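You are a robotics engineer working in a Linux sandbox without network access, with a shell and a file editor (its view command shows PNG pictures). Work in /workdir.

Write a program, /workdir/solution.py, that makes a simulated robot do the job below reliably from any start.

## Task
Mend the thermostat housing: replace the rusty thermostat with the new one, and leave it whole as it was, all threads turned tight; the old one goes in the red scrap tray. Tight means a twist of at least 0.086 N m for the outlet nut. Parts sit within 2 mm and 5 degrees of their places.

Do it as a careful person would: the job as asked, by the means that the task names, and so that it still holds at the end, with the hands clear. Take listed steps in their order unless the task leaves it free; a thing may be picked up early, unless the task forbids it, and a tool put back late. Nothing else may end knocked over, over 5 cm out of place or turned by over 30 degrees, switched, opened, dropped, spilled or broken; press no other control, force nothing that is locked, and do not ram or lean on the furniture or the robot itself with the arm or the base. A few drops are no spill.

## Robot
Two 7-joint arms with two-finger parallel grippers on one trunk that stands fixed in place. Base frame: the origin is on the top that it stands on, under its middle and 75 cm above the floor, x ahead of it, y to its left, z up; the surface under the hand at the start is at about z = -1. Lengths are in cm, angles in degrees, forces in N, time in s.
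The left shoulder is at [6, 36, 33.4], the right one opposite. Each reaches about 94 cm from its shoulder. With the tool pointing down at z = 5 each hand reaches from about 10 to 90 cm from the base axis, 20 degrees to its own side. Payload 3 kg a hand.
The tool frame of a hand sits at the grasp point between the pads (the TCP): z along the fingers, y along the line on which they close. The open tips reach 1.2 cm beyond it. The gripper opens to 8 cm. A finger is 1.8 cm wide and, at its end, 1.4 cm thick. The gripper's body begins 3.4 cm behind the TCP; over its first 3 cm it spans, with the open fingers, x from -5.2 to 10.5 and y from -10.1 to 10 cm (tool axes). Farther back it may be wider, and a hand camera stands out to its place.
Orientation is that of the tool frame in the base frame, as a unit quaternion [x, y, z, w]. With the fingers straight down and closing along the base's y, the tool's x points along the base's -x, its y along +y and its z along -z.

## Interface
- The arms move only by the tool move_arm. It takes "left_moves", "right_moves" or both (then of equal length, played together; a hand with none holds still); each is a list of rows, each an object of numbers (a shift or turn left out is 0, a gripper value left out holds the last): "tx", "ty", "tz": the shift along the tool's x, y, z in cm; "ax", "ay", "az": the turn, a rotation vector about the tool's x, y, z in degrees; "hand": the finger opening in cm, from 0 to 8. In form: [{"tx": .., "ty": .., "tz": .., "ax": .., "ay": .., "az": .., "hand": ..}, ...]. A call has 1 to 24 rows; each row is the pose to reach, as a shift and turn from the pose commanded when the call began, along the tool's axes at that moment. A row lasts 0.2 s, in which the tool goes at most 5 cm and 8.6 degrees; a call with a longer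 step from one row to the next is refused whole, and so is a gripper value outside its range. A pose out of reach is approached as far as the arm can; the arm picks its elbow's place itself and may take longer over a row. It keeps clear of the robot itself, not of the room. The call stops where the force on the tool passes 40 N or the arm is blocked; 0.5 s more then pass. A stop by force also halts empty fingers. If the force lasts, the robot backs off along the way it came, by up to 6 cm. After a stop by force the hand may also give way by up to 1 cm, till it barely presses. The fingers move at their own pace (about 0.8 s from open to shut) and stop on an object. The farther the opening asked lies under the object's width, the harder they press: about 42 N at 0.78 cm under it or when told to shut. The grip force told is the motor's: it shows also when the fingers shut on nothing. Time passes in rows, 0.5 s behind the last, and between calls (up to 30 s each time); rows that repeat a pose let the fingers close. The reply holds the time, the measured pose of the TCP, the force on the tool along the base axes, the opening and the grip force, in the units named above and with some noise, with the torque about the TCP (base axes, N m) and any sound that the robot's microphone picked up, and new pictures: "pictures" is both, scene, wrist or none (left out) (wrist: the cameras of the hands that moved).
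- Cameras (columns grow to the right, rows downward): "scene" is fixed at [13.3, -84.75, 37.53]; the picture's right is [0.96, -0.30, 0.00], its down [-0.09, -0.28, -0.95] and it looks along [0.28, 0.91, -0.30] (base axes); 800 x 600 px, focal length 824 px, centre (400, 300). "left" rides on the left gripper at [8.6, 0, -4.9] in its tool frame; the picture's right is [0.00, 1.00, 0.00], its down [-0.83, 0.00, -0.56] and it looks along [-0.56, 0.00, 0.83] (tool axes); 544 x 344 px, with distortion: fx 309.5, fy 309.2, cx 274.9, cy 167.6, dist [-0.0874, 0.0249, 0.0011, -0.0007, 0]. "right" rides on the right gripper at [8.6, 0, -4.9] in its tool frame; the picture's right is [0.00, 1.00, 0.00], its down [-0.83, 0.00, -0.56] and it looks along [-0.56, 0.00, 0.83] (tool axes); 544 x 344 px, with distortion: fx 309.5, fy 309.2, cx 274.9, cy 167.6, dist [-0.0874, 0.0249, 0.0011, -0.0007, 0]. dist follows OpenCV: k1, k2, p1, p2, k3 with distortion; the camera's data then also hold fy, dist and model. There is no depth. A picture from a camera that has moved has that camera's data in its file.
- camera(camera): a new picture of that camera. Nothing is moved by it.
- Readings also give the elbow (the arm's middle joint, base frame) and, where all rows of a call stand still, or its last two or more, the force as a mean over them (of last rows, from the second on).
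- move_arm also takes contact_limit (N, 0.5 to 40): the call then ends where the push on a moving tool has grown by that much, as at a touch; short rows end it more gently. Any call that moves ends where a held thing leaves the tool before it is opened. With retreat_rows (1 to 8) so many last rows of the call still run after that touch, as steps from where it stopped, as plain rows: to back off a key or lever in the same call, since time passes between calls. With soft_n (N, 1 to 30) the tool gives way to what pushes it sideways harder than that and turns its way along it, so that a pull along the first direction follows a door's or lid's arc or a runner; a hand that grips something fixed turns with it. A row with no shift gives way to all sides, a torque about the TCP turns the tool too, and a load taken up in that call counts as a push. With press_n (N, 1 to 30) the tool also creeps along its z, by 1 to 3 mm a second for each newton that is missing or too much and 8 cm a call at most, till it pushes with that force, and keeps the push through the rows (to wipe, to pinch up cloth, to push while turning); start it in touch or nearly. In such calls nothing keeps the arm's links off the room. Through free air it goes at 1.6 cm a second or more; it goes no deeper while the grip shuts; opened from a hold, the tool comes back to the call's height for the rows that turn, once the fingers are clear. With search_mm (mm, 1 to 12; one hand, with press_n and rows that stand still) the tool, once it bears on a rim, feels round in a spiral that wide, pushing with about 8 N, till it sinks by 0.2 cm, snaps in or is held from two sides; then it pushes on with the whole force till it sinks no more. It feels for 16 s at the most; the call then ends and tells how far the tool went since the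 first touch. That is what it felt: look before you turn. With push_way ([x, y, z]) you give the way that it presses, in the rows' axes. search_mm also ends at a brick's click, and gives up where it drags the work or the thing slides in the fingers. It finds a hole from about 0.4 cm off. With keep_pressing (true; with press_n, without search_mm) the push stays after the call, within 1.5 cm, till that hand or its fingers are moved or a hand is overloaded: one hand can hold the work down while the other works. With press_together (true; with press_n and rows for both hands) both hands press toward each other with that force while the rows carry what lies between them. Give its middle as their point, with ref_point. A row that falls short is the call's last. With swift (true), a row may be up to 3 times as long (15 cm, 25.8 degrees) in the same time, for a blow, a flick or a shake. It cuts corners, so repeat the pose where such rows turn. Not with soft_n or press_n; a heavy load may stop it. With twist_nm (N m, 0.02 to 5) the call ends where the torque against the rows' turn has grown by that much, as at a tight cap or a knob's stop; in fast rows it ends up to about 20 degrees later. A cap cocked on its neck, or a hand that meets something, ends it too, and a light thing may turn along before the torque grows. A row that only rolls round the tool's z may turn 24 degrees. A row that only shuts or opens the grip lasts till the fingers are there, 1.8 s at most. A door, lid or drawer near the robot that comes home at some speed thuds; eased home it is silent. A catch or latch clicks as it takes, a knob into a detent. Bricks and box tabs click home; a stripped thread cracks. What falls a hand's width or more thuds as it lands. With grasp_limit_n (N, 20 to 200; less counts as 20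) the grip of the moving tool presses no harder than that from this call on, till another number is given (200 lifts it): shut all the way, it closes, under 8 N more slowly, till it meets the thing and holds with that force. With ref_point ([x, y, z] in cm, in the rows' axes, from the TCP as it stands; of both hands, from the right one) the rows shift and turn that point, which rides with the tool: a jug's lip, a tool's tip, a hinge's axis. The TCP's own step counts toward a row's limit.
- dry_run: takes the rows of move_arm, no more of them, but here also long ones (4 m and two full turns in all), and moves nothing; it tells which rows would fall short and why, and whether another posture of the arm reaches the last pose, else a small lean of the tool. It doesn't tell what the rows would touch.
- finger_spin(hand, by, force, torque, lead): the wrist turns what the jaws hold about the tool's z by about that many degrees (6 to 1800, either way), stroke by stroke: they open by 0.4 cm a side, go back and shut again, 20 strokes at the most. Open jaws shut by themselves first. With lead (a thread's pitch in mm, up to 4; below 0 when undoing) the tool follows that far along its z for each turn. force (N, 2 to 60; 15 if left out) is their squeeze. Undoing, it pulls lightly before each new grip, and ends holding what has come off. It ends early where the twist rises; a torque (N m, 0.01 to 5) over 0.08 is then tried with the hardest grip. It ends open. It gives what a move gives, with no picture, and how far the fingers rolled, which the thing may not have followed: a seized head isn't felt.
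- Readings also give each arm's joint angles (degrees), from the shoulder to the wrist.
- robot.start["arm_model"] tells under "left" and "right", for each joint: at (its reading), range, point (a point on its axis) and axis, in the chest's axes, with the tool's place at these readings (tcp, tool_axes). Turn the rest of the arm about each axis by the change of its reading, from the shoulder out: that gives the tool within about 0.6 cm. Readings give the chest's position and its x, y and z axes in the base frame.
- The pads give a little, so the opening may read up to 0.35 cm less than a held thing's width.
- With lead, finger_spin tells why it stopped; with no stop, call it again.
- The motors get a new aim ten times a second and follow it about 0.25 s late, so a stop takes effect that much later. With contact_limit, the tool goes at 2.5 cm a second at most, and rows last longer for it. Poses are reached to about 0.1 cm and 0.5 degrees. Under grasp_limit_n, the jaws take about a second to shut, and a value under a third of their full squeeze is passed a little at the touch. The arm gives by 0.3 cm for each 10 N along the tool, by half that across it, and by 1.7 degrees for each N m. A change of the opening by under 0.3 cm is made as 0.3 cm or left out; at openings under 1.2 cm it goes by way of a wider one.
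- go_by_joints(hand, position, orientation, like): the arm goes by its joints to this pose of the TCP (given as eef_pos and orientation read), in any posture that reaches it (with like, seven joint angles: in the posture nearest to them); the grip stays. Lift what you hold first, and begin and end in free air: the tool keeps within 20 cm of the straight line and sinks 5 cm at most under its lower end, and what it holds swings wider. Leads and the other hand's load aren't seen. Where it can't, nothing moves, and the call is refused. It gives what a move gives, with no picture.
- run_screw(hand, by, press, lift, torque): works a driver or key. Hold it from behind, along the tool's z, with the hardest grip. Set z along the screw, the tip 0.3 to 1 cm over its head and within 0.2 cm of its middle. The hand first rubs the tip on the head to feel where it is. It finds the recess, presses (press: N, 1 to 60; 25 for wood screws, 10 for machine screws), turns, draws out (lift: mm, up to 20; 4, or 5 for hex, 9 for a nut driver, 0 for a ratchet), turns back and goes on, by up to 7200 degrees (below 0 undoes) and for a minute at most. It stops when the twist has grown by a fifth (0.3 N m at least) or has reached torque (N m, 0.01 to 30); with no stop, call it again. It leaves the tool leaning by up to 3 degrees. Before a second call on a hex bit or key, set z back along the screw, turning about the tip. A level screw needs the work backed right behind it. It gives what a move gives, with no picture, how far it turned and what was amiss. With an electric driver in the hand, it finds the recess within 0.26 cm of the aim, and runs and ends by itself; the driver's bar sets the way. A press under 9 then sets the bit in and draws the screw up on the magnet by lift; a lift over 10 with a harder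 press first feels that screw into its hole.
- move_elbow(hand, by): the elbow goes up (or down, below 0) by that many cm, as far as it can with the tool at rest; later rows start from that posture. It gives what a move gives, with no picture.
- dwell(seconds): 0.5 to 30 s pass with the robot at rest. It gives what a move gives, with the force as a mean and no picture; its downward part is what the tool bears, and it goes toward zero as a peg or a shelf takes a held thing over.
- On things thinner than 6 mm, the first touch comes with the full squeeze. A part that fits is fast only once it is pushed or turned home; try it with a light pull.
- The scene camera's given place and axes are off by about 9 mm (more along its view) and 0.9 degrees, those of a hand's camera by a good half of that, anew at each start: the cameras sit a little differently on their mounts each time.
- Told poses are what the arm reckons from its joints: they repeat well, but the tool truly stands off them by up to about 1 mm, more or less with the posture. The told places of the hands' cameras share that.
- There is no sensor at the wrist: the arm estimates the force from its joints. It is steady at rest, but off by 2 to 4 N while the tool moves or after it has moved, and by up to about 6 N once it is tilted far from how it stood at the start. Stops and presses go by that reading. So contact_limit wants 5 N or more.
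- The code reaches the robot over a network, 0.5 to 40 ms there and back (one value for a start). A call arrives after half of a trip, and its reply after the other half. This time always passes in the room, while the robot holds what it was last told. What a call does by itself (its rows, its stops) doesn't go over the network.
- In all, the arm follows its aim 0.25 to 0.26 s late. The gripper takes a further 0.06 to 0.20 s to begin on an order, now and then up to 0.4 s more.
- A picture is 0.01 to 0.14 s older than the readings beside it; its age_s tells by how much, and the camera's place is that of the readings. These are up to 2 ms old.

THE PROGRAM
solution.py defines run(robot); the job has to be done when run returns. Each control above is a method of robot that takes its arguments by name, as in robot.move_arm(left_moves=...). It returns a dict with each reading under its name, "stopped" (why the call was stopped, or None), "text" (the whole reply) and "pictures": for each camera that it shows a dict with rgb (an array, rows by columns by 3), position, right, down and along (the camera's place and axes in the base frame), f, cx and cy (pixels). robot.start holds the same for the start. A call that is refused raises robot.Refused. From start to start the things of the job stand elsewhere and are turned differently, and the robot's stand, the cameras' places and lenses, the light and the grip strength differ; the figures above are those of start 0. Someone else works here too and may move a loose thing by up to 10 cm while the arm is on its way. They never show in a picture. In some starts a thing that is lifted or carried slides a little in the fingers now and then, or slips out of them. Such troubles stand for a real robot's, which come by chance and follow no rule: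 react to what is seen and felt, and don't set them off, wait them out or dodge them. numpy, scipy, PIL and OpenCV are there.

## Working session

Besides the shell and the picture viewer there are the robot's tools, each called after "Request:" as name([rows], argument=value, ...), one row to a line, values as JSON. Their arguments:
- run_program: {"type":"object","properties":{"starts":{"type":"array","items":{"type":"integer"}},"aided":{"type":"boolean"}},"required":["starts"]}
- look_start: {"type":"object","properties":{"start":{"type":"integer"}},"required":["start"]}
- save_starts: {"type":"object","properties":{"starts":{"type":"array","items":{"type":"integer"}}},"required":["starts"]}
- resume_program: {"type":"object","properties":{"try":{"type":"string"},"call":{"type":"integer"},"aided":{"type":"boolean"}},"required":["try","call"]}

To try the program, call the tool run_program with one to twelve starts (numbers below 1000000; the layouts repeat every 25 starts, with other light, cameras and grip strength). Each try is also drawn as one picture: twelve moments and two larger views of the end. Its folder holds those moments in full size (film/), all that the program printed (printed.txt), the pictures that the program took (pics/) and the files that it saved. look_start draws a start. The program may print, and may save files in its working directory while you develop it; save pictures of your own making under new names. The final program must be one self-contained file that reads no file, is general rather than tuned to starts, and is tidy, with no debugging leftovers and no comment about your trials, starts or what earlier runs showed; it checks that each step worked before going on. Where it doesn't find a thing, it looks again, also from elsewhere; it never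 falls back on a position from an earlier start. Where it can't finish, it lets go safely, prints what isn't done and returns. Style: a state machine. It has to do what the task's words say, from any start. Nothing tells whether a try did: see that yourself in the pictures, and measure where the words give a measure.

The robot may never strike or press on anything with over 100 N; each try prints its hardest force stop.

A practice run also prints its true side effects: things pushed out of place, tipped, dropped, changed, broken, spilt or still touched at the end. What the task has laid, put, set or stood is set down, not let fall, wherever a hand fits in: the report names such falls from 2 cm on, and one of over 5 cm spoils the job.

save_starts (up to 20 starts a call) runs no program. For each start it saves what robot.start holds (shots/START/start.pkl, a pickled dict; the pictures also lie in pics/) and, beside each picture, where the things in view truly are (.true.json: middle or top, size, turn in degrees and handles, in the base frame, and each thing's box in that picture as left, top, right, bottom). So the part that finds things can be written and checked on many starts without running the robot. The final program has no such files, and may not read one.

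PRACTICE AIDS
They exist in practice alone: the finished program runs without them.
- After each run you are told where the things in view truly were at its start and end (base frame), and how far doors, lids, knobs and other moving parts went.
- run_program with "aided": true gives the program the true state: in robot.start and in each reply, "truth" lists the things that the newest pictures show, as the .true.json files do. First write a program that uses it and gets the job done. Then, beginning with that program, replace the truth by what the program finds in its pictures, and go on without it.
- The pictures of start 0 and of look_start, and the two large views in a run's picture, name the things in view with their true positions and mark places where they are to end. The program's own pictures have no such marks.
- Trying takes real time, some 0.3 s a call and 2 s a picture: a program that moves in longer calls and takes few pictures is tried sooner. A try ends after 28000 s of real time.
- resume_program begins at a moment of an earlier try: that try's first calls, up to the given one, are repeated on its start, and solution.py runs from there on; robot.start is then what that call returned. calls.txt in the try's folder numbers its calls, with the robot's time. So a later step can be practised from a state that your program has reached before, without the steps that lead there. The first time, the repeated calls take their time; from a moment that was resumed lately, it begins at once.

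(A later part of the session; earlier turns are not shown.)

```bash
cd /workdir && cat src/e*.py src/f*.py
```

```text
STUD_ANGLES = np.array([0.0, 120.0, 240.0])
STUDS = 5.0 * heading(STUD_ANGLES)
THERMOSTAT_SEAT, OUTLET_SEAT, NUT_SEAT, STUD_TOP = 2.2, 5.2, 7.2, 8.3
PITCH, THREAD_FLATS = 0.125, 36
TRAY_FLOOR = 0.4
NUT_PINCH, NUT_SLACK = 1.1, 1.85
NUT_RESTS = (0, 98, 180)
ROUND = 1


def webs(paint, zs):
    corners = block(paint, (3.3, 4.3), (-0.3, 0.3), zs).corners
    return [Solid(paint, corners @ turn_z(angle).T, crisp=False) for angle in STUD_ANGLES]


def thermostat_solids(metal, rubber):
    return [post(metal, (1.4, 0), (1.4, 2.6), crisp=False), post(rubber, (2.7, 2.6), (2.7, 2.83), sides=36),
            post(metal, (2.37, 2.83), (2.37, 2.85), sides=36), post(metal, (1.0, 2.83), (1.0, 3.9), (0.82, 4.1))]


def finger_solids(gap):
    solids = []
    for ys in np.outer([1, -1], gap / 2 + np.array([0, 0.4, 0.94, 1.43, 2.2])):
        solids += [block('black', (-0.87, 0.87), ys[:2], (-3, 1), crisp=False),
                   block('black', (-0.87, 0.87), ys[1:3], (-3, 1)), block('grey', (-0.87, 0.87), ys[2:4], (-0.6, 1)),
                   block('grey', (-1, 1), ys[2::2], (-3, -0.6), crisp=False)]
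    return solids


HOUSING = [block('black', (-4.4, 6.1), (-6.4, 6.4), (0, 0.6), crisp=False),
           block('grey', (-4.5, 6.2), (-6.5, 6.5), (0.6, 0.65)), post('grey', (3.47, 0.65), (3.47, 4.8), sides=36),
           *(Solid('grey', [(*3.47 * heading(first + angle), z) for angle in range(0, 61, 10) for z in (4.8, 5.2)])
             for first in range(0, 360, 60)),
           spout('grey', (1.41, 3), (1.41, 7.5), angle=180, height=2.8),
           spout('grey', (0.9, 3), (0.9, 8), angle=-60, height=2.8),
           spout('brass', (1.0, 3.3), (1.0, 4.6), angle=60, height=2.8, crisp=False),
           spout('green', (0.75, 4.6), (0.75, 6.62), angle=60, height=2.8), *webs('grey', (0.65, 4.8)),
           *(post('grey', (0.92, 0.65), (0.92, 5.2), at=stud) for stud in STUDS),
           *(post('grey', (0.39, 5.2), (0.39, 8.1), (0.26, STUD_TOP), at=stud, sides=16) for stud in STUDS)]
OUTLET = [post('black', (3.49, 0), (3.49, 0.6), sides=36), post('black', (2.45, 0.6), (2.45, 1.7)),
          post('black', (1.6, 1.7), (1.6, 5.5)), post('black', (1.71, 5.5), (1.59, 6)), *webs('black', (0, 1.2)),
          *(post('black', (0.92, 0), (0.92, 2), at=stud) for stud in STUDS)]
NUT = [post('brass', (0.8, 0), (0.85, 0.12)),
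       Solid('brass', np.vstack([rings([(0.75, 0.12), (0.75, 1.0)], 6), rings([(0.62, 1.1)], 18)]))]
TRAY = [Solid('red', np.vstack([rings([(0.6, 0), (1.2, 3)], 12) + (x, y, 0) for x in (-6.3, 6.3) for y in (-4.3, 4.3)]))]
LEAFLET = [Solid('plain', [(x, y, z) for y in (-21, 21) for x, z in ((0, 0), (0.3, 0), (13.6, 26.5))]),
           block('plain', (0.3, 19.3), (-21, 21), (0, 0.3), crisp=False)]


# ---------------------------------------------------------------- seeing

# Mean and spread of log(red / green), log(blue / green) and log brightness, each relative to the blue table top.
PAINTS = {
    'table': ((0.0, 0.0, -0.1), (0.06, 0.055, 0.5)),
    'grey': ((0.20, -0.24, 0.45), (0.06, 0.07, 0.40)),
    'black': ((0.19, -0.20, -0.9), (0.08, 0.09, 0.45)),
    'brass': ((0.38, -0.85, 0.25), (0.08, 0.22, 0.5)),
    'rust': ((0.75, -0.7, -0.15), (0.18, 0.2, 0.5)),
    'green': ((-0.85, -0.85, 0.0), (0.35, 0.25, 0.5)),
    'red': ((1.4, -0.25, -0.4), (0.35, 0.15, 0.55))}
MIXES = {'plain': {'grey': 1, 'black': 1}, 'rubber': {'grey': 0.5, 'black': 1}, 'brown': {'rust': 1, 'brass': 1}}
LOOKALIKES = {'grey': ('grey', 'rubber'), 'black': ('black', 'rubber'),
              'brass': ('brass', 'brown'), 'brown': ('brass', 'brown')}
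MOUNT_LEEWAY = np.array([0.4, 0.4, 0.8, 0.008, 0.008, 0.008])


class Picture:
    """A hand camera's picture, with the odds of each paint at each pixel."""

    def __init__(self, shot, arm, body):
        self.arm = arm
        self.told = frame_at(shot['position'])
        self.told[:3, :3] = np.column_stack([shot['right'], shot['down'], shot['along']])
        self.focus, self.centre = np.array([shot['f'], shot['fy']]), np.array([shot['cx'], shot['cy']])
        self.distortion = shot['dist']
        self.fingers = Thing('fingers', finger_solids(arm.gap), arm.frame)
        self.rgb = cv2.GaussianBlur(np.float32(shot['rgb']), (0, 0), 0.7)
        red, green, blue = np.moveaxis(np.log(self.rgb + 4), 2, 0)
        colour = np.stack([red - green, blue - green, (red + green + blue) / 3], -1)
        known = arm.table_colour
        blueness = np.percentile((blue - red)[green > 3.5], 88) if known is None else known[1] - known[0]
        bluish = (blue - red > blueness - 0.15) & (green > 3.5)
        if known is None or bluish.mean() > 0.03:
            arm.table_colour = np.median(colour[bluish], 0)
        colour -= arm.table_colour
        odds = [(1 + (((colour - np.float32(mean)) / np.float32(spread)) ** 2).sum(2) / 8) ** -5.5 / np.prod(spread)
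                for mean, spread in PAINTS.values()]
        self.odds = dict(zip(PAINTS, np.float32(odds / (sum(odds) + 1e-3))))
        for mix, shares in MIXES.items():
            self.odds[mix] = sum(share * self.odds[paint] for paint, share in shares.items())
        self.clear = np.ones(self.rgb.shape[:2], np.float32)
        ball = rings([(0.5, -1), (1.1, -0.4), (1.1, 0.4), (0.5, 1)], 8)
        for a, b, radius in body:
            self.hide(np.vstack([a + radius * ball, b + radius * ball]))
        self.beside_robot = self.clear > 0
        for solid in self.fingers.solids:
            self.hide(carried(arm.frame, solid.corners * (1, 1, 1.3)))

    def hide(self, corners):
        corners = corners[within(self.frame, corners)[:, 2] > 1]
        if len(corners):
            cv2.fillConvexPoly(self.clear, cv2.convexHull(np.int32(self.pixels(corners))), 0)

    def hide_thing(self, thing, paints=None):
        for solid in thing.solids:
            if paints is None or solid.paint in paints:
                self.hide(carried(thing.frame, solid.corners))

    @property
    def frame(self):
        return self.told @ nudge(self.arm.mount)

    def pixels(self, points):
        local = within(self.frame, points)
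        x, y = np.moveaxis(local[..., :2] / np.maximum(local[..., 2:], 0.1), -1, 0)
        k1, k2, p1, p2, _ = self.distortion
        r2 = np.minimum(x * x + y * y, 2)
        scale = 1 + k1 * r2 + k2 * r2 * r2 + 2 * (p1 * np.clip(y, -2, 2) + p2 * np.clip(x, -2, 2))
        return np.stack([x * scale + p2 * r2, y * scale + p1 * r2], -1) * self.focus + self.centre

    def shows(self, points, margin=4):
        pixels = self.pixels(points)
        inside = np.clip(pixels, margin, np.subtract(self.rgb.shape[1::-1], 1 + margin))
        return (pixels == inside).all(-1) & self.beside_robot[np.int32(inside[..., 1]), np.int32(inside[..., 0])]

    def outline(self, thing, others, spacing):
        """Points on a thing's visible outline, the step of one pixel outward at each, and the paint inside."""
        camera = self.frame
        points, steps, owners = [np.zeros((0, 3))], [np.zeros((0, 3))], []
        for index, solid in enumerate(thing.solids):
            corners = carried(thing.frame, solid.corners)
            local = within(camera, corners)
            if not solid.crisp or local[:, 2].min() < 0.5:
                continue
            flat = local[:, :2] / local[:, 2:] * self.focus
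            hull = cv2.convexHull(np.float32(flat), returnPoints=False)[:, 0]
            after = np.roll(hull, -1)
            lengths = np.minimum(np.linalg.norm(flat[after] - flat[hull], axis=1), 600)
            along = np.interp(np.arange(0.5, lengths.sum(), spacing), np.r_[0, lengths.cumsum()], range(len(hull) + 1))
            edge = along.astype(int)
            tangents = corners[after[edge]] - corners[hull[edge]]
            found = corners[hull[edge]] + (along - edge)[:, None] * tangents
            outward = np.cross(tangents, found - camera[:3, 3])
            size = within(camera, found)[:, 2:] / self.focus[0]
            points.append(found)
            steps.append(size * outward / np.linalg.norm(outward, axis=1, keepdims=True))
            owners += [index] * len(found)
        points, steps, owners = np.concatenate(points), np.concatenate(steps), np.array(owners, int)
        seen = self.shows(points)
        points, steps, owners = points[seen], steps[seen], owners[seen]
        targets = np.concatenate([points + offset * steps for offset in (-0.5, 0.5, 2.5)])
        solids, met, _ = first_hits([thing, *others], camera[:3, 3], targets)
        paints = np.array([solid.paint for solid in solids] + [''])
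        inner, outer, beyond = met.reshape(3, -1)
        keep = (inner == owners) & (paints[outer] != paints[owners]) & (paints[beyond] == paints[outer])
        return points[keep], steps[keep], paints[owners[keep]]

    def edges(self, points, steps, paints, reach):
        """How many pixels outward of each outline point the picture has its edge, and how sure that is."""
        offsets = np.arange(-reach - 3, reach + 4)
        where = np.float32(self.pixels(points[:, None] + offsets[:, None] * steps[:, None]))
        colours = cv2.remap(self.rgb, where, None, cv2.INTER_LINEAR, borderMode=cv2.BORDER_REPLICATE)
        odds = np.zeros(where.shape[:2])
        for paint in set(paints):
            odds[paints == paint] = cv2.remap(self.odds[paint], where[paints == paint], None, cv2.INTER_LINEAR)
        slope = np.linalg.norm(colours[:, 3:-1] - colours[:, 1:-3], axis=2)
        before, here, after = slope[:, :-2], slope[:, 1:-1], slope[:, 2:]
        inside, outside = np.maximum(odds[:, :-6], odds[:, 1:-5]), np.minimum(odds[:, 5:-1], odds[:, 6:])
        sure = (here > before) * (here >= after) * here / (here + 10) * np.clip(1.5 * (inside - outside), 0, 1)
        best = np.arange(len(points)), np.argmax(sure / (1 + (offsets[3:-3] / reach) ** 2), 1)
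        shift = 0.5 * (after - before)[best] / np.maximum((2 * here - before - after)[best], 1e-3)
        return offsets[3:-3][best[1]] + np.clip(shift, -0.5, 0.5), sure[best]


def levers(frame, points, ways):
    """How far the points go along their ways for each shift and turn of a frame that carries them."""
    ways = ways @ frame[:3, :3]
    return np.hstack([ways, np.cross(within(frame, points), ways)])


def align(pictures, thing, others, freedom, yaw=0.0, calibrate=False, reaches=(10, 6, 4, 3, 2), lax=1.0):
    """Move a thing till its outline lies on the pictures' edges. Returns the share that does.

    The freedom is how far it may shift and turn, along level axes at the yaw. Calibrating also moves the camera.
    """
    arm = pictures[0].arm
    frame, pivot = thing.frame, frame_at(thing.place, yaw)
    leeway = np.r_[freedom[:3], np.radians(freedom[3:]), MOUNT_LEEWAY * calibrate]
    change, share = np.r_[np.zeros(6), arm.mount * calibrate], 0.0
    for reach in reaches:
        rows, misses, weights, slack = [], [], [], []
        for picture in pictures:
            jobs = [(thing, [*others, picture.fingers], 1)] + [(picture.fingers, [], 0)] * calibrate
            for measured, hiding, moves in jobs:
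                points, steps, paints = picture.outline(measured, hiding, 3.0)
                if len(points):
                    miss, sure = picture.edges(points, steps, paints, reach)
                    gain = steps / (steps ** 2).sum(1, keepdims=True)
                    rows.append(np.hstack([moves * levers(pivot, points, gain), -levers(picture.frame, points, gain)]))
                    misses.append(miss)
                    weights.append(sure)
                    slack.append(1.0 + 0.04 * np.linalg.norm(gain, axis=1))
        if sum(map(len, rows)) < 10:
            return 0.0
        rows, misses, weights = np.concatenate(rows), np.concatenate(misses), np.concatenate(weights)
        wanted, scaled, left = misses + rows @ change, rows * leeway, misses
        for scale in reach * np.array([1, 0.5, 0.3, 0.3]):
            weighted = scaled.T * weights / (1 + (left / scale) ** 2) ** 2 / 2.0
            change = leeway * np.linalg.solve(weighted @ scaled + np.eye(12), weighted @ wanted)
            left = wanted - rows @ change
        share = np.mean((abs(left) < lax * np.concatenate(slack)) & (weights > 0.15))
        thing.frame = pivot @ nudge(change[:6]) @ np.linalg.inv(pivot) @ frame
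        if calibrate:
            arm.mount = change[6:]
    return share


def plan_view(pictures, points, paints):
    """The odds of each paint at a grid of points, over all the pictures that show them."""
    total, count = [0.015] * len(paints), 0.1
    for picture in pictures:
        where = np.float32(picture.pixels(points))
        shown = cv2.remap(picture.clear, where, None, cv2.INTER_NEAREST)
        total = [known + shown * cv2.remap(picture.odds[paint], where, None, cv2.INTER_LINEAR)
                 for known, paint in zip(total, paints)]
        count = count + shown
    return [known / count for known in total]


def probes(thing, eye, ground):
    """Points on a thing and on the ground round it as seen from the eye, and their paints."""
    corners = carried(thing.frame, thing.corners)
    floor = corners[:, 2].min()
    shadow = (eye + (corners - eye) * (eye[2] - floor) / (eye[2] - corners[:, 2:]))[:, :2]
    margin = 0.16 * np.ptp(shadow, axis=0)
    xs, ys = np.linspace(shadow.min(0) - margin, shadow.max(0) + margin, 30).T
    targets = np.stack([*np.meshgrid(xs, ys), np.full((30, 30), floor)], -1).reshape(-1, 3)
    solids, met, points = first_hits([thing], eye, targets)
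    away, nearest = ndimage.distance_transform_edt(met.reshape(30, 30) < 0, return_indices=True)
    heights = points.reshape(30, 30, 3)[tuple(nearest)].reshape(-1, 3)[:, 2:]
    keep = (away.ravel() < 3.2) & (away.ravel() != 1)
    points = eye + (targets - eye) * (eye[2] - heights) / (eye[2] - floor)
    return points[keep], [solids[index].paint if index >= 0 else ground for index in met[keep]]


def likely_frames(pictures, thing, frames, span, cell, ground, count):
    """The best matches of a thing's paints among the frames, each shifted by up to span in x and y."""
    centre = frames[0][:3, 3]
    eye = pictures[0].frame[:3, 3] if len(pictures) == 1 else centre + (0, 0, 200)
    sets = [probes(Thing(thing.name, thing.solids, frame), eye, ground) for frame in frames]
    sets = [(np.int32(np.round((points - centre) / (cell, cell, 2 * cell))), paints) for points, paints in sets]
    pad = max(abs(cells[:, :2]).max() for cells, _ in sets)
    half = np.int32(np.divide(span, cell))
    grid = np.stack(np.meshgrid(*(cell * np.arange(-n - pad, n + pad + 1) for n in half), 0, indexing='ij'), -1)
    wanted = {(level, paint) for cells, paints in sets for level, paint in zip(cells[:, 2], paints)}
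    layers = {}
    for level in {level for level, _ in wanted}:
        keys = [key for key in wanted if key[0] == level]
        points = grid[:, :, 0] + centre + (0, 0, 2 * cell * level)
        layers.update(zip(keys, plan_view(pictures, points, [paint for _, paint in keys])))
    scores = []
    for cells, paints in sets:
        sums = {paint: np.zeros(2 * half + 1, np.float32) for paint in set(paints)}
        for (i, j, level), paint in zip(cells + (pad, pad, 0), paints):
            sums[paint] += layers[level, paint][i:i + 2 * half[0] + 1, j:j + 2 * half[1] + 1]
        scores.append(np.average([np.log(0.05 + total / paints.count(paint)) for paint, total in sums.items()], 0,
                                 [min(paints.count(paint), 8) for paint in sums]))
    scores, found = np.array(scores), []
    for _ in range(count):
        k, i, j = np.unravel_index(scores.argmax(), scores.shape)
        found.append((np.exp(scores[k, i, j]), frame_at((*cell * ((i, j) - half), 0)) @ frames[k]))
        for layer, frame in zip(scores, frames):
            if angle_between(frame, frames[k]) < 35:
                cv2.circle(layer, (int(j), int(i)), int(0.6 * thing.radius / cell), -9, -1)
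    return found


def spot(pictures, thing, frames, span, others, count, rise=0.0):
    """Put a thing where its paints and its outline match best, but not on one of its kind. Returns how well they do."""
    cell, results = 0.25 * thing.radius ** 0.5, []
    for score, thing.frame in likely_frames(pictures, thing, frames, span, cell, 'table', count):
        if not results or score > 0.7 * results[0][1]:
            share = align(pictures, thing, others, (2, 2, rise, 0, 0, 10), reaches=(10, 6, 4, 3))
            if not any(other.name == thing.name and np.linalg.norm(other.place - thing.place) < 1 for other in others):
                results.append((share * score, score, thing.frame))
    match, _, thing.frame = max(results, key=lambda result: result[0], default=(0, 0, frames[0]))
    return match


def likely_places(pictures, part, others, low, high):
    """The places in a box where the pictures show most of a part's paint that is not another thing's."""
    paint = part.solids[0].paint
    for picture, thing in product(pictures, others):
        picture.hide_thing(thing, ('plain', *LOOKALIKES[paint]))
    cell = 0.3 * part.radius ** 0.5
    grid = np.stack(np.meshgrid(*(np.arange(*ends, cell) for ends in zip(low, high)), indexing='ij'), -1)
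    votes = np.prod([0.2 + plan_view([picture], grid.reshape(len(grid), -1, 3), [paint])[0] for picture in pictures], 0)
    votes = ndimage.gaussian_filter(votes.reshape(grid.shape[:3]), 0.4 * part.radius / cell, mode='constant')
    peaks = votes == ndimage.maximum_filter(votes, 5)
    return grid[peaks][np.argsort(-votes[peaks])[:30]]


def tumble(pictures, part, others, place):
    """Turn a part about a place into the way that it lies in the pictures. Returns how well it matches them."""
    leans, sway = (range(0, 181, 30), 20) if part.wide else (NUT_RESTS, 2)
    freedom, rough, fine = (1, 1, 1, sway, sway, 20), [], []
    for lean, roll in product(leans, range(0, part.period, 30)):
        for way in np.linspace(0, 360, max(1, round(12 * heading(lean)[1])), endpoint=False):
            turn = frame_at(place, way) @ nudge([0, 0, 0, 0, np.radians(lean), 0]) @ frame_at(0, roll)
            part.frame = turn @ frame_at(-part.corners.mean(0))
            rough.append((align(pictures, part, others, freedom, reaches=(16, 10, 6, 4)), part.frame))
    for _, part.frame in sorted(rough, key=lambda result: -result[0])[:10]:
        fine.append((align(pictures, part, others, freedom, reaches=(6, 4, 3, 2, 2), lax=0.35), part.frame))
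    _, part.frame = max(fine, key=lambda result: result[0])
    return align(pictures, part, others, freedom, reaches=[2])


def seat_camera(pictures):
    """Find roughly how the camera sits on its mount, from the fingers that it shows."""
    arm, fingers = pictures[0].arm, pictures[0].fingers
    shifts = np.mgrid[-1.4:1.5:0.1, -1.4:1.5:0.1, -2.4:2.5:0.15].reshape(3, -1).T
    points, steps, paints = pictures[0].outline(fingers, [], 12)
    scores = np.zeros(len(shifts))
    for point, step, paint in zip(points, steps, paints):
        moved = point - shifts @ pictures[0].frame[:3, :3].T
        where = np.float32(pictures[0].pixels(np.stack([moved - 3 * step, moved + 3 * step])))
        for picture in pictures:
            inside, outside = cv2.remap(picture.odds[paint], where, None, cv2.INTER_LINEAR, None, cv2.BORDER_REPLICATE)
            scores += inside * (1.2 - outside)
    arm.mount = np.r_[arm.mount[:3] + shifts[scores.argmax()], np.zeros(3)]
```

```bash
cd /workdir && cat src/g*.py
```

```text
# ---------------------------------------------------------------- getting about and finding things

# Joint angles from where an arm begins its work to where it waits; it swings folded up, clear of the walls.
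SWING = np.array([[60, -22, 0, 135, 0, 67, 0], [20, -35, 0, 150, 0, 65, 0],
                  [-80, -35, 0, 150, 0, 65, 0], [-90, 0, 0, 110, 0, 70, 0.0]])
READY, ASIDE = SWING[0], SWING[-1]
HUB = np.array([26.0, 0.0, 24.0])
FARTHEST_X = 56.0
TABLE_CELLS = np.stack(np.meshgrid(np.arange(0.0, FARTHEST_X), np.arange(-60.0, 61), indexing='ij'), -1)
# What a way costs: beginning it afresh, changing arms for it, a way that is hard to go, and one that cannot be gone.
FRESH_START, CHANGE_OF_ARMS, AWKWARD, HOPELESS = 5.0, 15.0, 20.0, 100.0
BATCH = 64
NEAR_VIEW, FAR_VIEW = (6, 10, 15, 22), (22, 32)


def routes(start, tasks, heights):
    """Ways from a pose through each task's poses: up, across straight or by the hub, turning either way, and down."""
    options = []
    short_turn = wrap(tasks[:, 0, 3] - start[3])
    for turn in (short_turn, short_turn - np.copysign(360, short_turn)):
        work = tasks.copy()
        work[..., 3] += (start[3] + turn - tasks[:, 0, 3])[:, None]
        first = np.tile(start, (len(tasks), 1, 1))
        straight = np.linspace(first[:, 0], work[:, 0], 5, axis=1)
        straight[..., 2] = np.maximum(straight[..., 2], heights[:, None])
        detour = straight[:, [0, 0, 2, 4, 4]]
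        detour[:, 1:4, :3] = HUB
        options += [np.concatenate([first, across, work], 1) for across in (straight, detour)]
    return np.stack(options)


def shortfall(margins, least, wanted):
    """The cost of the narrowest margin along each way."""
    margin = margins.min(1)
    return HOPELESS * (margin < least) + AWKWARD * np.clip((wanted - margin) / (wanted - least), 0, 2) ** 2


def view_tasks(place, yaws, heights):
    """Poses from which the hand camera shows a place."""
    return np.array([[[*(place[:2] - heading(yaw) * (slope * (height + 5) - 8.6)), place[2] + height, yaw, 0]]
                     for height in heights for slope in (0.6, 0.85) for yaw in yaws])


class Bench:
    """The things on the table, and the arms that move among them."""

    def __init__(self, robot, things):
        self.robot, self.things = robot, list(things)
        self.arms = [Arm(robot, side) for side in SIDES]
        self.arm = None
        self.table, self.bare = -0.5, None
        self.held, self.hold = None, None
        self.homes, self.lost = {}, []

    def other(self, arm):
        return self.arms[1 - self.arms.index(arm)]

    def host(self, part):
        """The thing that bears a part, or the part itself."""
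        return next((thing for thing in self.things if part in thing.parts), part)

    def frame(self, part):
        host = self.host(part)
        return part.frame if host is part else host.frame @ host.parts[part]

    def around(self, thing):
        return [other for other in [*self.things, self.held] if other not in (thing, None)]

    def stands(self, thing):
        return thing.lean < 15 and abs(thing.place[2] - self.table) < 0.3

    def detach(self, part):
        """A part is no longer where it was: in the hand, on a host or on the table."""
        host = self.host(part)
        part.frame = self.frame(part)
        if part is self.held:
            part.frame, self.held = self.arm.frame @ self.hold, None
        elif host is part:
            self.things.remove(part)
        else:
            host.bear({other: frame for other, frame in host.parts.items() if other is not part})

    def lose(self, part, why):
        """Note that a part has to be searched for. Returns the trouble to raise."""
        self.detach(part)
        self.lost.append(part)
        return Trouble(f'the {part.name} {why}')

    def crossing_heights(self, start, ends):
        """How high the tool has to go so that its load and its body pass over what stands near each straight way."""
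        hang, width = 2.5, 9.0
        if self.held:
            load = carried(self.arm.frame @ self.hold, self.held.corners) - self.arm.position
            span = np.linalg.norm(load[:, :2], axis=1).max()
            hang, width = 1.0 - load[:, 2].min() + span * (self.held.lean > 15), span + 3.5
        ways = np.linspace(start[:3], ends[:, :3], 24) * (1, 1, 0) + (0, 0, self.table + 2)
        heights = np.full(len(ends), self.table + hang + 0.5)
        for thing in self.things:
            if thing.top < HUB[2]:
                distance = thing.distance(ways).min(0)
                heights = np.maximum(heights, thing.top + np.select([distance < width, distance < 15], [hang, 0], -99))
        return heights

    def rate(self, arm, tasks, opening=3.0, spare=None, afresh=True):
        """The best way for an arm through each task, and what it costs. The spare thing is meant to be touched."""
        if len(tasks) > BATCH:
            halves = [self.rate(arm, half, opening, spare, afresh) for half in np.array_split(tasks, 2)]
            return [np.concatenate(results) for results in zip(*halves)]
        joints, others = (READY, ASIDE) if afresh else (arm.joints, self.other(arm).joints)
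        start = pose_of(link_frames(READY, arm.side)[7]) if afresh else arm.pose
        options = routes(start, tasks, self.crossing_heights(start, tasks[:, 0]))
        ways = options.reshape(-1, *options.shape[2:])
        poses = np.linspace(ways[:, :-1], ways[:, 1:], 5, axis=2)[:, :, 1:].reshape(len(ways), -1, 5)
        track, short = roll_out(joints, poses, arm.side)
        poses, track, short = poses[:, 3:], track[:, 3:], short[:, 3:]
        own, centres = self_clearance(track, arm.side, others)
        fingers = np.array([(0, side * (opening / 2 + y), z) for side in (-1, 1) for y, z in ((0.6, -0.4), (1.3, -2))])
        tips = poses[:, :, None, :3] + np.einsum('...ij,nj->...ni', tool_axes(poses), fingers)
        room = (np.minimum(centres[..., 2] - self.table, FARTHEST_X - centres[..., 0]) - ARM_BALLS[:, 4]).min(-1)
        centres, radii = np.concatenate([centres, tips], 2), np.r_[ARM_BALLS[:, 4], [1.3] * len(fingers)]
        for thing in self.things:
            if thing is not spare:
                room = np.minimum(room, (thing.distance(centres, 3.0) - radii).min(-1))
        play = np.minimum(track - JOINT_LOW, JOINT_HIGH - track).min(-1)
        costs = (shortfall(own, 0.5, 6) + shortfall(room, 0.3, 3) + shortfall(play, 1.5, 12)
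                 + HOPELESS * (short.max(1) > 1) + (abs(np.diff(ways, axis=1)).sum(1) * (2, 2, 2, 1, 2)).sum(1) / 100)
        if self.held:
            costs += (ways[:, :, 2].max(1) - ways[:, -1, 2]) / 2
        costs = costs.reshape(len(options), -1)
        return costs.min(0), options[costs.argmin(0), range(len(tasks))]

    def approach(self, tasks, opening=None, spare=None, extra=lambda arm: 0.0, limit=HOPELESS):
        """Bring a hand above the first pose of the easiest task. Returns which task that is."""
        @cache
        def rated(arm, afresh):
            costs, ways = self.rate(arm, np.array(tasks), opening or self.arm.gap + 1, spare, afresh)
            return costs + extra(arm), ways

        options = [(self.arm, False, 0), (self.arm, True, FRESH_START)]
        options += [] if self.held else [(self.other(self.arm), True, CHANGE_OF_ARMS)]
        if rated(self.arm, False)[0].min() > FRESH_START:
            options.sort(key=lambda option: rated(*option[:2])[0].min() + option[2])
        for arm, afresh, _ in options[:1] + [option for option in options[1:] if option[1]]:
            costs, ways = rated(arm, afresh)
            if afresh and costs.min() < limit:
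                self.take_up(arm)
            for index in np.argsort(costs)[:24]:
                if costs[index] < limit and arm.reaches(ways[index][1:]):
                    arm.move(ways[index][1], step=2.5)
                    arm.move(*ways[index][2:6], opening=None if self.held else opening, step=2.0 if self.held else 4.0)
                    return index
        raise OutOfReach('no hand gets there')

    def withdraw(self):
        """Lift the working hand clear of everything, into the posture from which it begins."""
        arm = self.arm
        ready = pose_of(link_frames(READY, arm.side)[7])
        _, (way,) = self.rate(arm, np.array([[ready]]), afresh=False)
        arm.move(way[1], step=2.5)
        arm.play(subdivide(way[1:], 4.0, 7.5))
        with suppress(self.robot.Refused):
            arm.take_posture(READY)

    def take_up(self, arm):
        """Let this arm work, with the other one out of its way."""
        way_in = SWING[-2::-1] if self.arm else [READY]
        if self.arm:
            self.withdraw()
        if arm is not self.arm:
            self.arm = None
            for joints in SWING[1:]:
                self.other(arm).take_posture(joints)
            for joints in way_in:
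                arm.take_posture(joints)
            self.arm = arm

    def look(self, arm=None):
        arm = arm or self.arm
        other = self.other(arm)
        body = MAST_CAPSULES + placed_capsules(arm.joints, arm.side, 3) + placed_capsules(other.joints, other.side)
        picture = Picture(self.robot.camera(camera=arm.side)['pictures'][arm.side], arm, body)
        if self.held:
            self.held.frame = arm.frame @ self.hold
            picture.hide_thing(self.held)
        return picture

    def views(self, place, heights, spare=None):
        """Pictures of a place from three sides, each with empty jaws at another opening."""
        arm = self.arm
        for yaw, opening in ((50, 7.0), (130, 4.0), (210, 1.5)):
            tasks = view_tasks(place, -arm.sign * (yaw + np.arange(-30, 31, 15)), heights)
            prices = tasks[:, 0, 2] - tasks[0, 0, 2] + abs(tasks[:, 0, 3] + arm.sign * yaw) / 15
            with suppress(OutOfReach):
                self.approach(tasks, opening, spare, lambda other: prices + HOPELESS * (other is not arm))
                arm.jaws(0 if self.held else opening)
                yield self.look()

    def sees(self, thing, *pictures):
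        """Bring a thing's frame up to date from pictures. Returns whether they show it."""
        before, others = thing.frame, self.around(thing)
        rise = 0.0 if self.arm.calibrated else 1.0
        seen = align(pictures, thing, others, (0.7, 0.7, rise, 0, 0, 5)) > 0.45
        if not seen:
            frames = [frame_at(before[:3, 3], yaw) @ frame_at(-before[:3, 3]) @ before
                      for yaw in np.arange(0, thing.period, 10) - thing.period // 20 * 10]
            seen = (spot(pictures, thing, frames, (18, 18), others, 8, rise) > 0.25
                    and align(pictures, thing, others, (0.7, 0.7, rise, 0, 0, 5)) > 0.5)
        thing.frame = frame_at((0, 0, before[2, 3] - thing.place[2])) @ thing.frame if seen else before
        return seen

    def guesses(self, thing):
        """Places on the table at which to look for a thing: where it was, then ever farther from there."""
        places = np.array([(*place, self.table) for place in [thing.place[:2], *product((12, 30), (-35, 0, 35))]])
        return places[np.argsort(np.linalg.norm(places - thing.place, axis=1))]

    def find(self, thing):
        """Look for a thing, from elsewhere if need be. Returns whether it was in view where it was thought to be."""
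        place = thing.place
        if self.sees(thing, self.look()):
            return np.linalg.norm(thing.place - place) < 1.5
        if not any(self.sees(thing, picture) for picture in self.views(place, FAR_VIEW)):
            raise self.lose(thing, 'is not to be seen')
        return False

    def search(self, thing, hint):
        """Look all over the table for a lost thing, and see how it lies."""
        last = thing.frame
        for guess in self.guesses(thing):
            pictures = list(self.views(guess, FAR_VIEW))
            thing.frame = frame_at(guess, bearing(last[:, 0]))
            if pictures and (thing.wide and self.sees(thing, *pictures) or self.traces(thing, pictures, hint)):
                if self.stands(thing):
                    turn = wrap(thing.yaw - bearing(last[:, 0]), thing.period)
                    thing.frame = frame_at((*thing.place[:2], self.table), bearing(last[:, 0]) + turn)
                self.lost.remove(thing)
                self.things.append(thing)
                return
        thing.frame = last
        raise Trouble(f'the {thing.name} is nowhere to be seen')

    def traces(self, part, pictures, hint):
        """Take a close look wherever the pictures show a fallen part's paint, and at a hint. Returns whether it lies there."""
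        if part.period > 120:
            return False
        places = likely_places(pictures, part, self.things, part.place - (22, 22, part.radius), part.place + (22, 22, 15))
        bare = self.cells()[self.bare]
        places = [place for place in places if np.linalg.norm((bare - place)[:, :2], axis=1).min() < 2]
        for place in places[:1] + [hint] + places[1:3]:
            pictures = list(self.views(place, np.add(NEAR_VIEW, part.radius)))
            if len(pictures) > 1:
                if place is not hint:
                    place = likely_places(pictures, part, self.things, place - 3 * part.radius, place + 3 * part.radius)[0]
                if tumble(pictures, part, self.things, place) > 0.6:
                    return True
        return False

    def calibrate(self, thing):
        """Measure the camera's mount from views round a thing; the first camera also measures the table's height."""
        arm = self.arm
        sights = [(picture, thing.place) for picture in self.views(thing.place + (0, 0, 4), (10, 14, 20, 28), thing)
                  if self.sees(thing, picture)]
        if len(sights) < 2 or np.ptp([place for _, place in sights], axis=0).max() > 1.5:
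            self.find(thing)
            raise Trouble(f'the {thing.name} was not seen in one place from two sides')
        pictures, freedom = [picture for picture, _ in sights], (1, 1, not self.other(arm).calibrated, 0, 0, 5)
        if align(pictures, thing, self.around(thing), freedom, calibrate=True, reaches=(16, 10, 6, 4, 3, 2, 2)) < 0.45:
            raise Trouble(f'the views of the {thing.name} do not agree')
        arm.calibrated = True

    def set_table(self, height):
        """All the things stand on a table of this height."""
        self.table = height
        for thing in self.things:
            thing.frame = frame_at((*thing.place[:2], height), thing.yaw)

    def cells(self):
        return np.dstack([TABLE_CELLS, np.full(TABLE_CELLS.shape[:2], self.table)])

    def map_table(self, pictures):
        """Note which cells are bare table top, but for the low things that stand on it."""
        bare = [plan_view([picture], self.cells(), ['table'])[0] > 0.5 for picture in pictures]
        covered = [thing.distance(self.cells()) < 1.5 for thing in self.things if thing.top < HUB[2]]
        self.bare = ndimage.binary_closing(np.any(bare + covered, 0))

    def free_places(self, thing, margin, near, count, apart):
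        """Places apart from each other where a thing can stand on the table, the nearest first."""
        cells = self.cells()
        room = np.min([ndimage.distance_transform_edt(self.bare)]
                      + [other.distance(cells) for other in self.things if other is not thing], 0)
        cells, places = cells[room > thing.radius + margin], []
        while len(cells) and len(places) < count:
            places.append(cells[np.linalg.norm(cells[:, :2] - near[:2], axis=1).argmin()])
            cells = cells[np.linalg.norm(cells - places[-1], axis=1) > apart]
        if not places:
            raise Trouble(f'there is no room for the {thing.name}')
        return places
```

```bash
cd /workdir && cat src/h*.py
```

```text
# ---------------------------------------------------------------- handling things

TIGHT_TWIST, WRENCH_SQUEEZE = 0.086, 28
# A nut is turned with the fingertips this much higher than it is carried, clear of its flange.
TURNING_RISE = 0.22
# Where a part that does not go in is tried next, in steps of the play of its fit.
PECKS = np.vstack([np.zeros((2, 2)), heading(np.arange(6) * 60), 1.8 * heading(np.arange(10) * 36)])
PARKING_YAWS = range(0, 360, 60)
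# The tilts of the tool with which a fallen part is stood up; close over the table only the middle ones are possible.
ROCKING = np.array([-40, -28, -22, -12, 0, 15, 30, 38, 45, 52, 60])

# Where a part is to go: frames to choose from and their prices, the thing that is to bear it,
# whether the tool has to be upright there, and how far it has to turn to both sides.
Goal = namedtuple('Goal', 'frames prices host upright sweep', defaults=[0.0, None, False, 0.0])


def swept(pose, sweep):
    """The task of taking a pose and turning by the sweep to both sides."""
    return [pose, turned(pose, -sweep), turned(pose, sweep)] if sweep else [pose]


def tip_reach(slant):
    """How far the fingertips reach beyond the TCP along a way that slants from them."""
    return abs(heading(slant)) @ (1.2, 0.9)


def grasp_pose(part, frame, yaw, tilt=0.0):
    """The pose that grasps a part in this frame: a wide one by its top if the hand is on that side, else by its foot."""
    yaw = bearing(frame[:, 0]) + yaw
    slant = wrap(tilt - np.degrees(np.arctan2(frame[:2, 2] @ heading(yaw), frame[2, 2])))
    x, y, z = carried(frame, (0, 0, part.grip.tips + tip_reach(slant) if part.wide and abs(slant) < 90 else 0.3))
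    floor = carried(frame, part.corners)[:, 2].min()
    return np.array([x, y, max(z, floor + 0.3 + tip_reach(tilt)), yaw, tilt])


def spin_nut(arm, flats):
    """Turn the nut between the open jaws by so many flats (above 0: undo), in strokes of 30 degrees to each side."""
    poses, openings, middle, way = [], [], arm.pose, np.sign(flats)
    for _ in range(abs(flats)):
        poses += [turned(middle, way * angle) for angle in (10, -10, -30)]
        for angle in (-30, -10, 10, 30, 30):
            poses.append(turned(raised(middle, way * PITCH * (angle + 30) / 360), way * angle))
        openings += [NUT_SLACK] * 3 + [NUT_PINCH] * 4 + [NUT_SLACK]
        middle = raised(middle, way * PITCH / 6)
    stopped = arm.play(poses + [turned(middle, way * 15), middle], openings, grasp_limit_n=200)
    if stopped:
        raise Trouble(f'the nut cannot be turned: {stopped}')


def wrench_nut(arm, first, last):
    """One firm stroke between two angles that also holds the housing down. Returns the twist if the nut sticks fast.

    A nut that sticks pries the jaws apart, so their squeeze limits the twist. That is read as its drop when they open.
    """
    middle, stuck = arm.pose, False
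    arm.move(turned(middle, first), opening=NUT_SLACK, turn=20)
    narrowest = arm.jaws(0, WRENCH_SQUEEZE)
    if narrowest < NUT_PINCH:
        raise Trouble('there is no nut between the jaws')
    arm.move(raised(arm.pose, -0.45), step=0.06)
    for pose in subdivide([arm.pose, turned(arm.pose, last - first)], 1, 15):
        arm.move(pose)
        narrowest = min(narrowest, arm.gap)
        stuck = last < first and arm.gap > narrowest + 0.05
        if stuck:
            break
    arm.move(raised(arm.pose, 0.35), step=0.2)
    twist = arm.twist
    arm.jaws(NUT_SLACK)
    twist -= arm.twist
    arm.move(middle if stuck else raised(middle, PITCH * (last - first) / 360))
    return twist if stuck else 0.0


class Fitter(Bench):
    """Picks things up and puts them down."""

    def look(self, arm=None):
        picture = super().look(arm)
        if self.held:
            self.check_hold(picture)
        return picture

    def check_hold(self, picture):
        """See that the part is still in the jaws, and whether it has slid there."""
        arm, part = self.arm, self.held
        if arm.gap < part.grip.width - 0.35:
            raise self.lose(part, 'has slipped out of the fingers')
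        expected = part.frame
        freedom = (0.3, 0.1, 0.3, 1, 8, 3) if part.wide else (0, 0, 0.3, 0, 0, 0)
        share = align([picture], part, self.things, freedom, arm.pose[3], reaches=(16, 10, 6, 4, 3, 2))
        if share > 0.55 and np.linalg.norm(carried(part.frame - expected, part.corners), axis=1).max() > 0.12:
            self.hold = np.linalg.inv(arm.frame) @ part.frame
        part.frame = arm.frame @ self.hold

    def reach(self, part, grips, extra, sweep=0.0, limit=HOPELESS):
        """Put the open jaws round a part, in the easiest of the grips (yaw, tilt)."""
        host = self.host(part)
        opening = part.grip.opening + 0.7 * (not self.stands(host))
        for _ in range(5):
            tasks = [swept(grasp_pose(part, self.frame(part), *grip), sweep) for grip in grips]
            index = self.approach(tasks, opening, host, extra, limit)
            above = carried(self.frame(part), part.corners)[:, 2].max() - tasks[index][0][2] + 1.8
            if not self.arm.calibrated:
                self.calibrate(host)
            elif self.find(host):
                self.arm.lower(raised(grasp_pose(part, self.frame(part), *grips[index]), above))
                if self.find(host):
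                    pose = grasp_pose(part, self.frame(part), *grips[index])
                    self.arm.settle(raised(pose, above), 0.08)
                    self.arm.lower(pose, step=0.3)
                    self.arm.settle(pose, 0.06)
                    return
        raise Trouble(f'the {part.name} does not stay in one place')

    def grasp(self, part):
        """Shut the jaws on a part, which draws it to their middle, and see where along the pads it lies."""
        arm = self.arm
        excess = arm.jaws(0) - part.grip.width
        if not -0.3 < excess < (0.3 if self.stands(self.host(part)) else 1.0):
            raise self.lose(part, 'is not in the jaws as it should be')
        self.detach(part)
        spin = (bearing(part.frame[:3, :3].T @ arm.axes[:, 1]) - 90) * part.alike_all_round
        hold = np.linalg.inv(arm.frame) @ part.frame @ frame_at(0, spin)
        if part.wide:
            hold[:3, :3] = Rotation.align_vectors(hold[:3, 2] * (1, 0, 1), hold[:3, 2])[0].as_matrix() @ hold[:3, :3]
        hold[1, 3] = -hold[1, 2] * part.corners[:, 2].max() / 2
        part.frame = arm.frame @ hold
        if align([self.look()], part, self.things, (0.2, 0, 0, 0, 0, 0), arm.pose[3]) > 0.7:
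            hold = np.linalg.inv(arm.frame) @ part.frame
        self.held, self.hold = part, hold

    def lift(self, part):
        """Take the part between the jaws and draw it gently out of what it sits in."""
        self.grasp(part)
        self.arm.move(raised(self.arm.pose, 4.0 if part.wide and not self.stands(part) else 1.0), step=0.6)
        self.look()

    def carrying_pose(self, frame):
        """The tool pose that brings the held part into a frame."""
        return pose_of(frame @ np.linalg.inv(self.hold))

    def onward(self, part, goal, tilts):
        """What it costs to bring a part to a goal: by arm, by yaw and tilt of the grip, and by frame."""
        yaws = [0] if part.alike_all_round or not goal.host else part.grip.yaws
        tasks = np.array([swept(grasp_pose(part, frame, yaw, tilt), goal.sweep)
                          for yaw, tilt, frame in product(yaws, tilts, goal.frames)])
        costs = [self.rate(arm, tasks, part.grip.opening, goal.host or part)[0] for arm in self.arms]
        return np.reshape(costs, (2, len(yaws), len(tilts), -1)) + goal.prices

    def fetch(self, part, goal, bearable=HOPELESS):
        """Pick a part up in a grip that also gets it to a goal, unless that adds more to the cost than is bearable."""
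        tilts = [0] if goal.upright or self.host(part) is not part else part.grip.tilts
        costs = self.onward(part, goal, tilts).min(3) + np.abs([tilts] * len(part.grip.yaws)) / 5
        self.reach(part, list(product(part.grip.yaws, tilts)), lambda arm: costs[self.arms.index(arm)].ravel(),
                   limit=min(costs.min() + bearable, HOPELESS))
        self.lift(part)

    def parking(self, part, near):
        """Frames in which a part can stand on the table, apart from everything."""
        places = self.free_places(part, 1.0 + 2.0 / part.radius, near, 28, 2.0 + part.radius)
        return [frame_at(place, yaw) for place, yaw in product(places, PARKING_YAWS)]

    def stopover(self, part, goal):
        """Places on the table, priced by what it costs to take a part from there to a goal."""
        frames, tilts = self.parking(part, HUB), [0] if goal.upright else part.grip.tilts
        costs = self.onward(part, Goal(frames), tilts) + self.onward(part, goal, tilts).min((1, 3), keepdims=True)
        prices = costs.min((0, 1, 2)).reshape(-1, len(PARKING_YAWS)).min(1)
        return Goal(frames, prices.repeat(len(PARKING_YAWS)))

    def shift(self, part, goal):
        """Take a part and stand it on the table."""
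        self.fetch(part, goal)
        self.set_down(goal)

    def bring(self, part, goal):
        """Take a part in a grip that gets it to a goal, by way of the table if that is easier."""
        try:
            self.fetch(part, goal, AWKWARD)
        except OutOfReach:
            self.shift(part, self.stopover(part, goal))
            self.fetch(part, goal)

    def stand_up(self, part):
        """Pick a fallen part up with the tool tilted its way, and put it down with the tool tilted back."""
        grips = list(product(bearing(part.frame[:, 2]) - part.yaw + np.arange(0, 360, 22.5), ROCKING))
        x, y, z = (part.frame[:3, 2] @ tool_axes([grasp_pose(part, part.frame, *grip) for grip in grips])).T
        slants, skews = np.degrees(np.arctan2(x, -z)), np.degrees(np.arctan2(abs(y), np.hypot(x, z)))
        costs = abs(slants - np.clip(slants, -22, 45)) / 2 + abs(slants) / 10 + skews / 2
        if part.wide:
            costs += HOPELESS * ((skews > 25) | (abs(slants) > 88) & (part.lean < 120))
        self.reach(part, grips, lambda arm: costs - costs.min())
        self.lift(part)
        self.park()

    def hover(self, host, seats, height, sweep=0.0):
        """Bring the held part to a height over one of the seats on a host, best the first. Returns that seat."""
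        for _ in range(4):
            tasks = [swept(self.carrying_pose(host.frame @ seat), sweep) for seat in seats]
            seat = seats[self.approach(tasks, None, host, lambda arm: 4.0 * (np.arange(len(seats)) > 0))]
            if self.find(host):
                self.arm.move(raised(self.carrying_pose(host.frame @ seat), height), step=1.0)
                if self.find(host):
                    return seat
        raise Trouble(f'the {host.name} does not stay in one place')

    def sinks_to(self, pose):
        """Lower the held part a little beyond a pose. Returns whether nothing held it up before that."""
        self.arm.go(raised(pose, -0.12), step=0.1)
        return self.arm.position[2] < pose[2] + 0.18

    def lower(self, frame):
        """Lower the held part the last bit, till it stands in a frame."""
        if not any(self.sinks_to(self.carrying_pose(frame)) for _ in range(2)):
            if self.arm.position[2] > self.carrying_pose(frame)[2] + 0.5:
                raise Trouble(f'the {self.held.name} does not come down')

    def let_go(self, frame, host=None):
        """The held part now stands in a frame, by itself or relative to a host."""
        part, self.held = self.held, None
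        if host:
            host.bear({**host.parts, part: frame})
        else:
            part.frame = frame
            self.things.append(part)

    def release(self, frame, host=None):
        arm, opening = self.arm, self.held.grip.opening
        self.let_go(frame, host)
        arm.move(raised(arm.pose, 0.1))
        arm.jaws(opening)
        arm.move(raised(arm.pose, 3.5), step=1.0)

    def set_down(self, goal):
        """Put the held part on the table, in the easiest of a goal's frames."""
        part, tasks = self.held, [[self.carrying_pose(frame)] for frame in goal.frames]
        frame = goal.frames[self.approach(tasks, part.grip.opening, extra=lambda arm: goal.prices)]
        self.check_bare(frame[:3, 3], self.look())
        self.arm.lower(raised(self.carrying_pose(frame), 0.6))
        self.look()
        self.lower(frame)
        self.release(frame)
        if not self.stands(part):
            raise self.lose(part, 'was put down askew')
        self.find(part)

    def check_bare(self, place, picture):
        """See that nothing unknown stands where the held part is to go."""
        for thing in self.things:
            picture.hide_thing(thing)
        picture.clear = cv2.erode(picture.clear, np.ones((15, 15)))
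        cells = self.cells()
        taken = (plan_view([picture], cells, ['table'])[0] < 0.05) & self.bare
        if np.sum(taken & (np.linalg.norm(cells - place, axis=2) < self.held.radius + 2)) > self.held.radius:
            self.bare &= ~taken
            raise Trouble(f'something stands where the {self.held.name} was to go')

    def stance(self, tilt):
        """The frame of the held part over the origin, with the tool at a tilt and as low as a table lets it come."""
        frame = np.eye(4)
        frame[:3] = tool_axes((0, 0, 0, 0, tilt)) @ self.hold[:3]
        lowest = min(carried(frame, self.held.corners)[:, 2].min(), -0.15 - tip_reach(tilt))
        frame[:3, 3] = 0, 0, frame[2, 3] - lowest
        return frame

    def park(self):
        """Put the held part on a free piece of the table: upright, or else lying so that it can be stood up next."""
        part, slant = self.held, self.carrying_pose(np.eye(4))[4]
        tilts = sorted({np.clip(slant, ROCKING[0], ROCKING[-1]), *ROCKING}, key=lambda tilt: abs(tilt - slant))
        places = self.parking(part, (self.arm.position + HUB) / 2)
        frames = np.concatenate([places @ self.stance(tilt) for tilt in tilts[:1 if abs(slant) < 20 else 5]])
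        prices = np.degrees(np.arccos(np.clip(frames[:, 2, 2], -1, 1)))
        if prices.min() > 15:
            regrips = np.array([[(*frame[:2, 3], self.table + 3, bearing(frame[:, 2]), 45)] for frame in frames])
            prices += np.minimum(self.rate(self.arm, regrips)[0], AWKWARD)
        self.set_down(Goal(frames, prices - prices.min()))

    def insert(self, host, seats, depth, play, sweep=0.0):
        """Push the held part home into one of the seats on a host. Returns that seat."""
        seat = self.hover(host, seats, depth + 0.4, sweep)
        for peck in PECKS:
            pose = self.carrying_pose(host.frame @ seat) + (*play * peck, 0, 0, 0)
            self.arm.settle(raised(pose, depth + 0.15), play / 3)
            if all(self.sinks_to(raised(pose, height)) for height in (depth - 0.5, 0) if height >= 0):
                self.look()
                return seat
            self.arm.move(raised(pose, depth + 0.4), step=0.4)
            if not self.find(host):
                break
        raise Trouble(f'the {self.held.name} does not go into its place')

    def sits(self, part, picture):
        """Whether a picture shows a part where it belongs on its host."""
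        host = self.host(part)
        if not self.sees(host, picture):
            return False
        part.frame = seat = self.frame(part)
        hiding = [Thing(other.name, other.solids, self.frame(other)) for other in host.parts if other is not part]
        share = align([picture], part, hiding, (0.3, 0.3, 0.3, 4, 4, 4) if part.wide else (0, 0, 0.3, 0, 0, 4))
        off = np.linalg.norm(carried(part.frame - seat, part.corners.mean(0)))
        return share > 0.4 and off < 0.2 and part.lean < 3.5

    def check_still(self, host):
        """See that a host has not turned along with a nut."""
        before = host.frame
        if not self.sees(host, self.look()) or angle_between(before, host.frame) > 8:
            self.homes.setdefault(host, before)
            raise Trouble(f'the {host.name} turns along with a nut')

    def note_turn(self, nut, flats):
        host = self.host(nut)
        frame = host.parts[nut].copy()
        frame[2, 3] = max(frame[2, 3] + flats * PITCH / 6, NUT_SEAT)
        host.bear({**host.parts, nut: frame})
        self.check_still(host)

    def screw(self, nut, flats):
        """Run the nut between the open jaws up (above 0) or down its stud."""
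        for count in np.diff(np.linspace(0, flats, 2 + abs(flats) // 12).round().astype(int)):
            spin_nut(self.arm, count)
            self.note_turn(nut, count)

    def free_hand(self):
        """Put down what the hand holds, or let go of what it touches, and lift it clear."""
        if self.held:
            self.arm.jaws(0)
            self.look()
            self.park()
        else:
            self.arm.jaws(min(self.arm.gap + 0.7, 8))
            self.arm.move(raised(self.arm.pose, np.clip(HUB[2] - self.arm.pose[2], 0, 4)), step=1.0)
```

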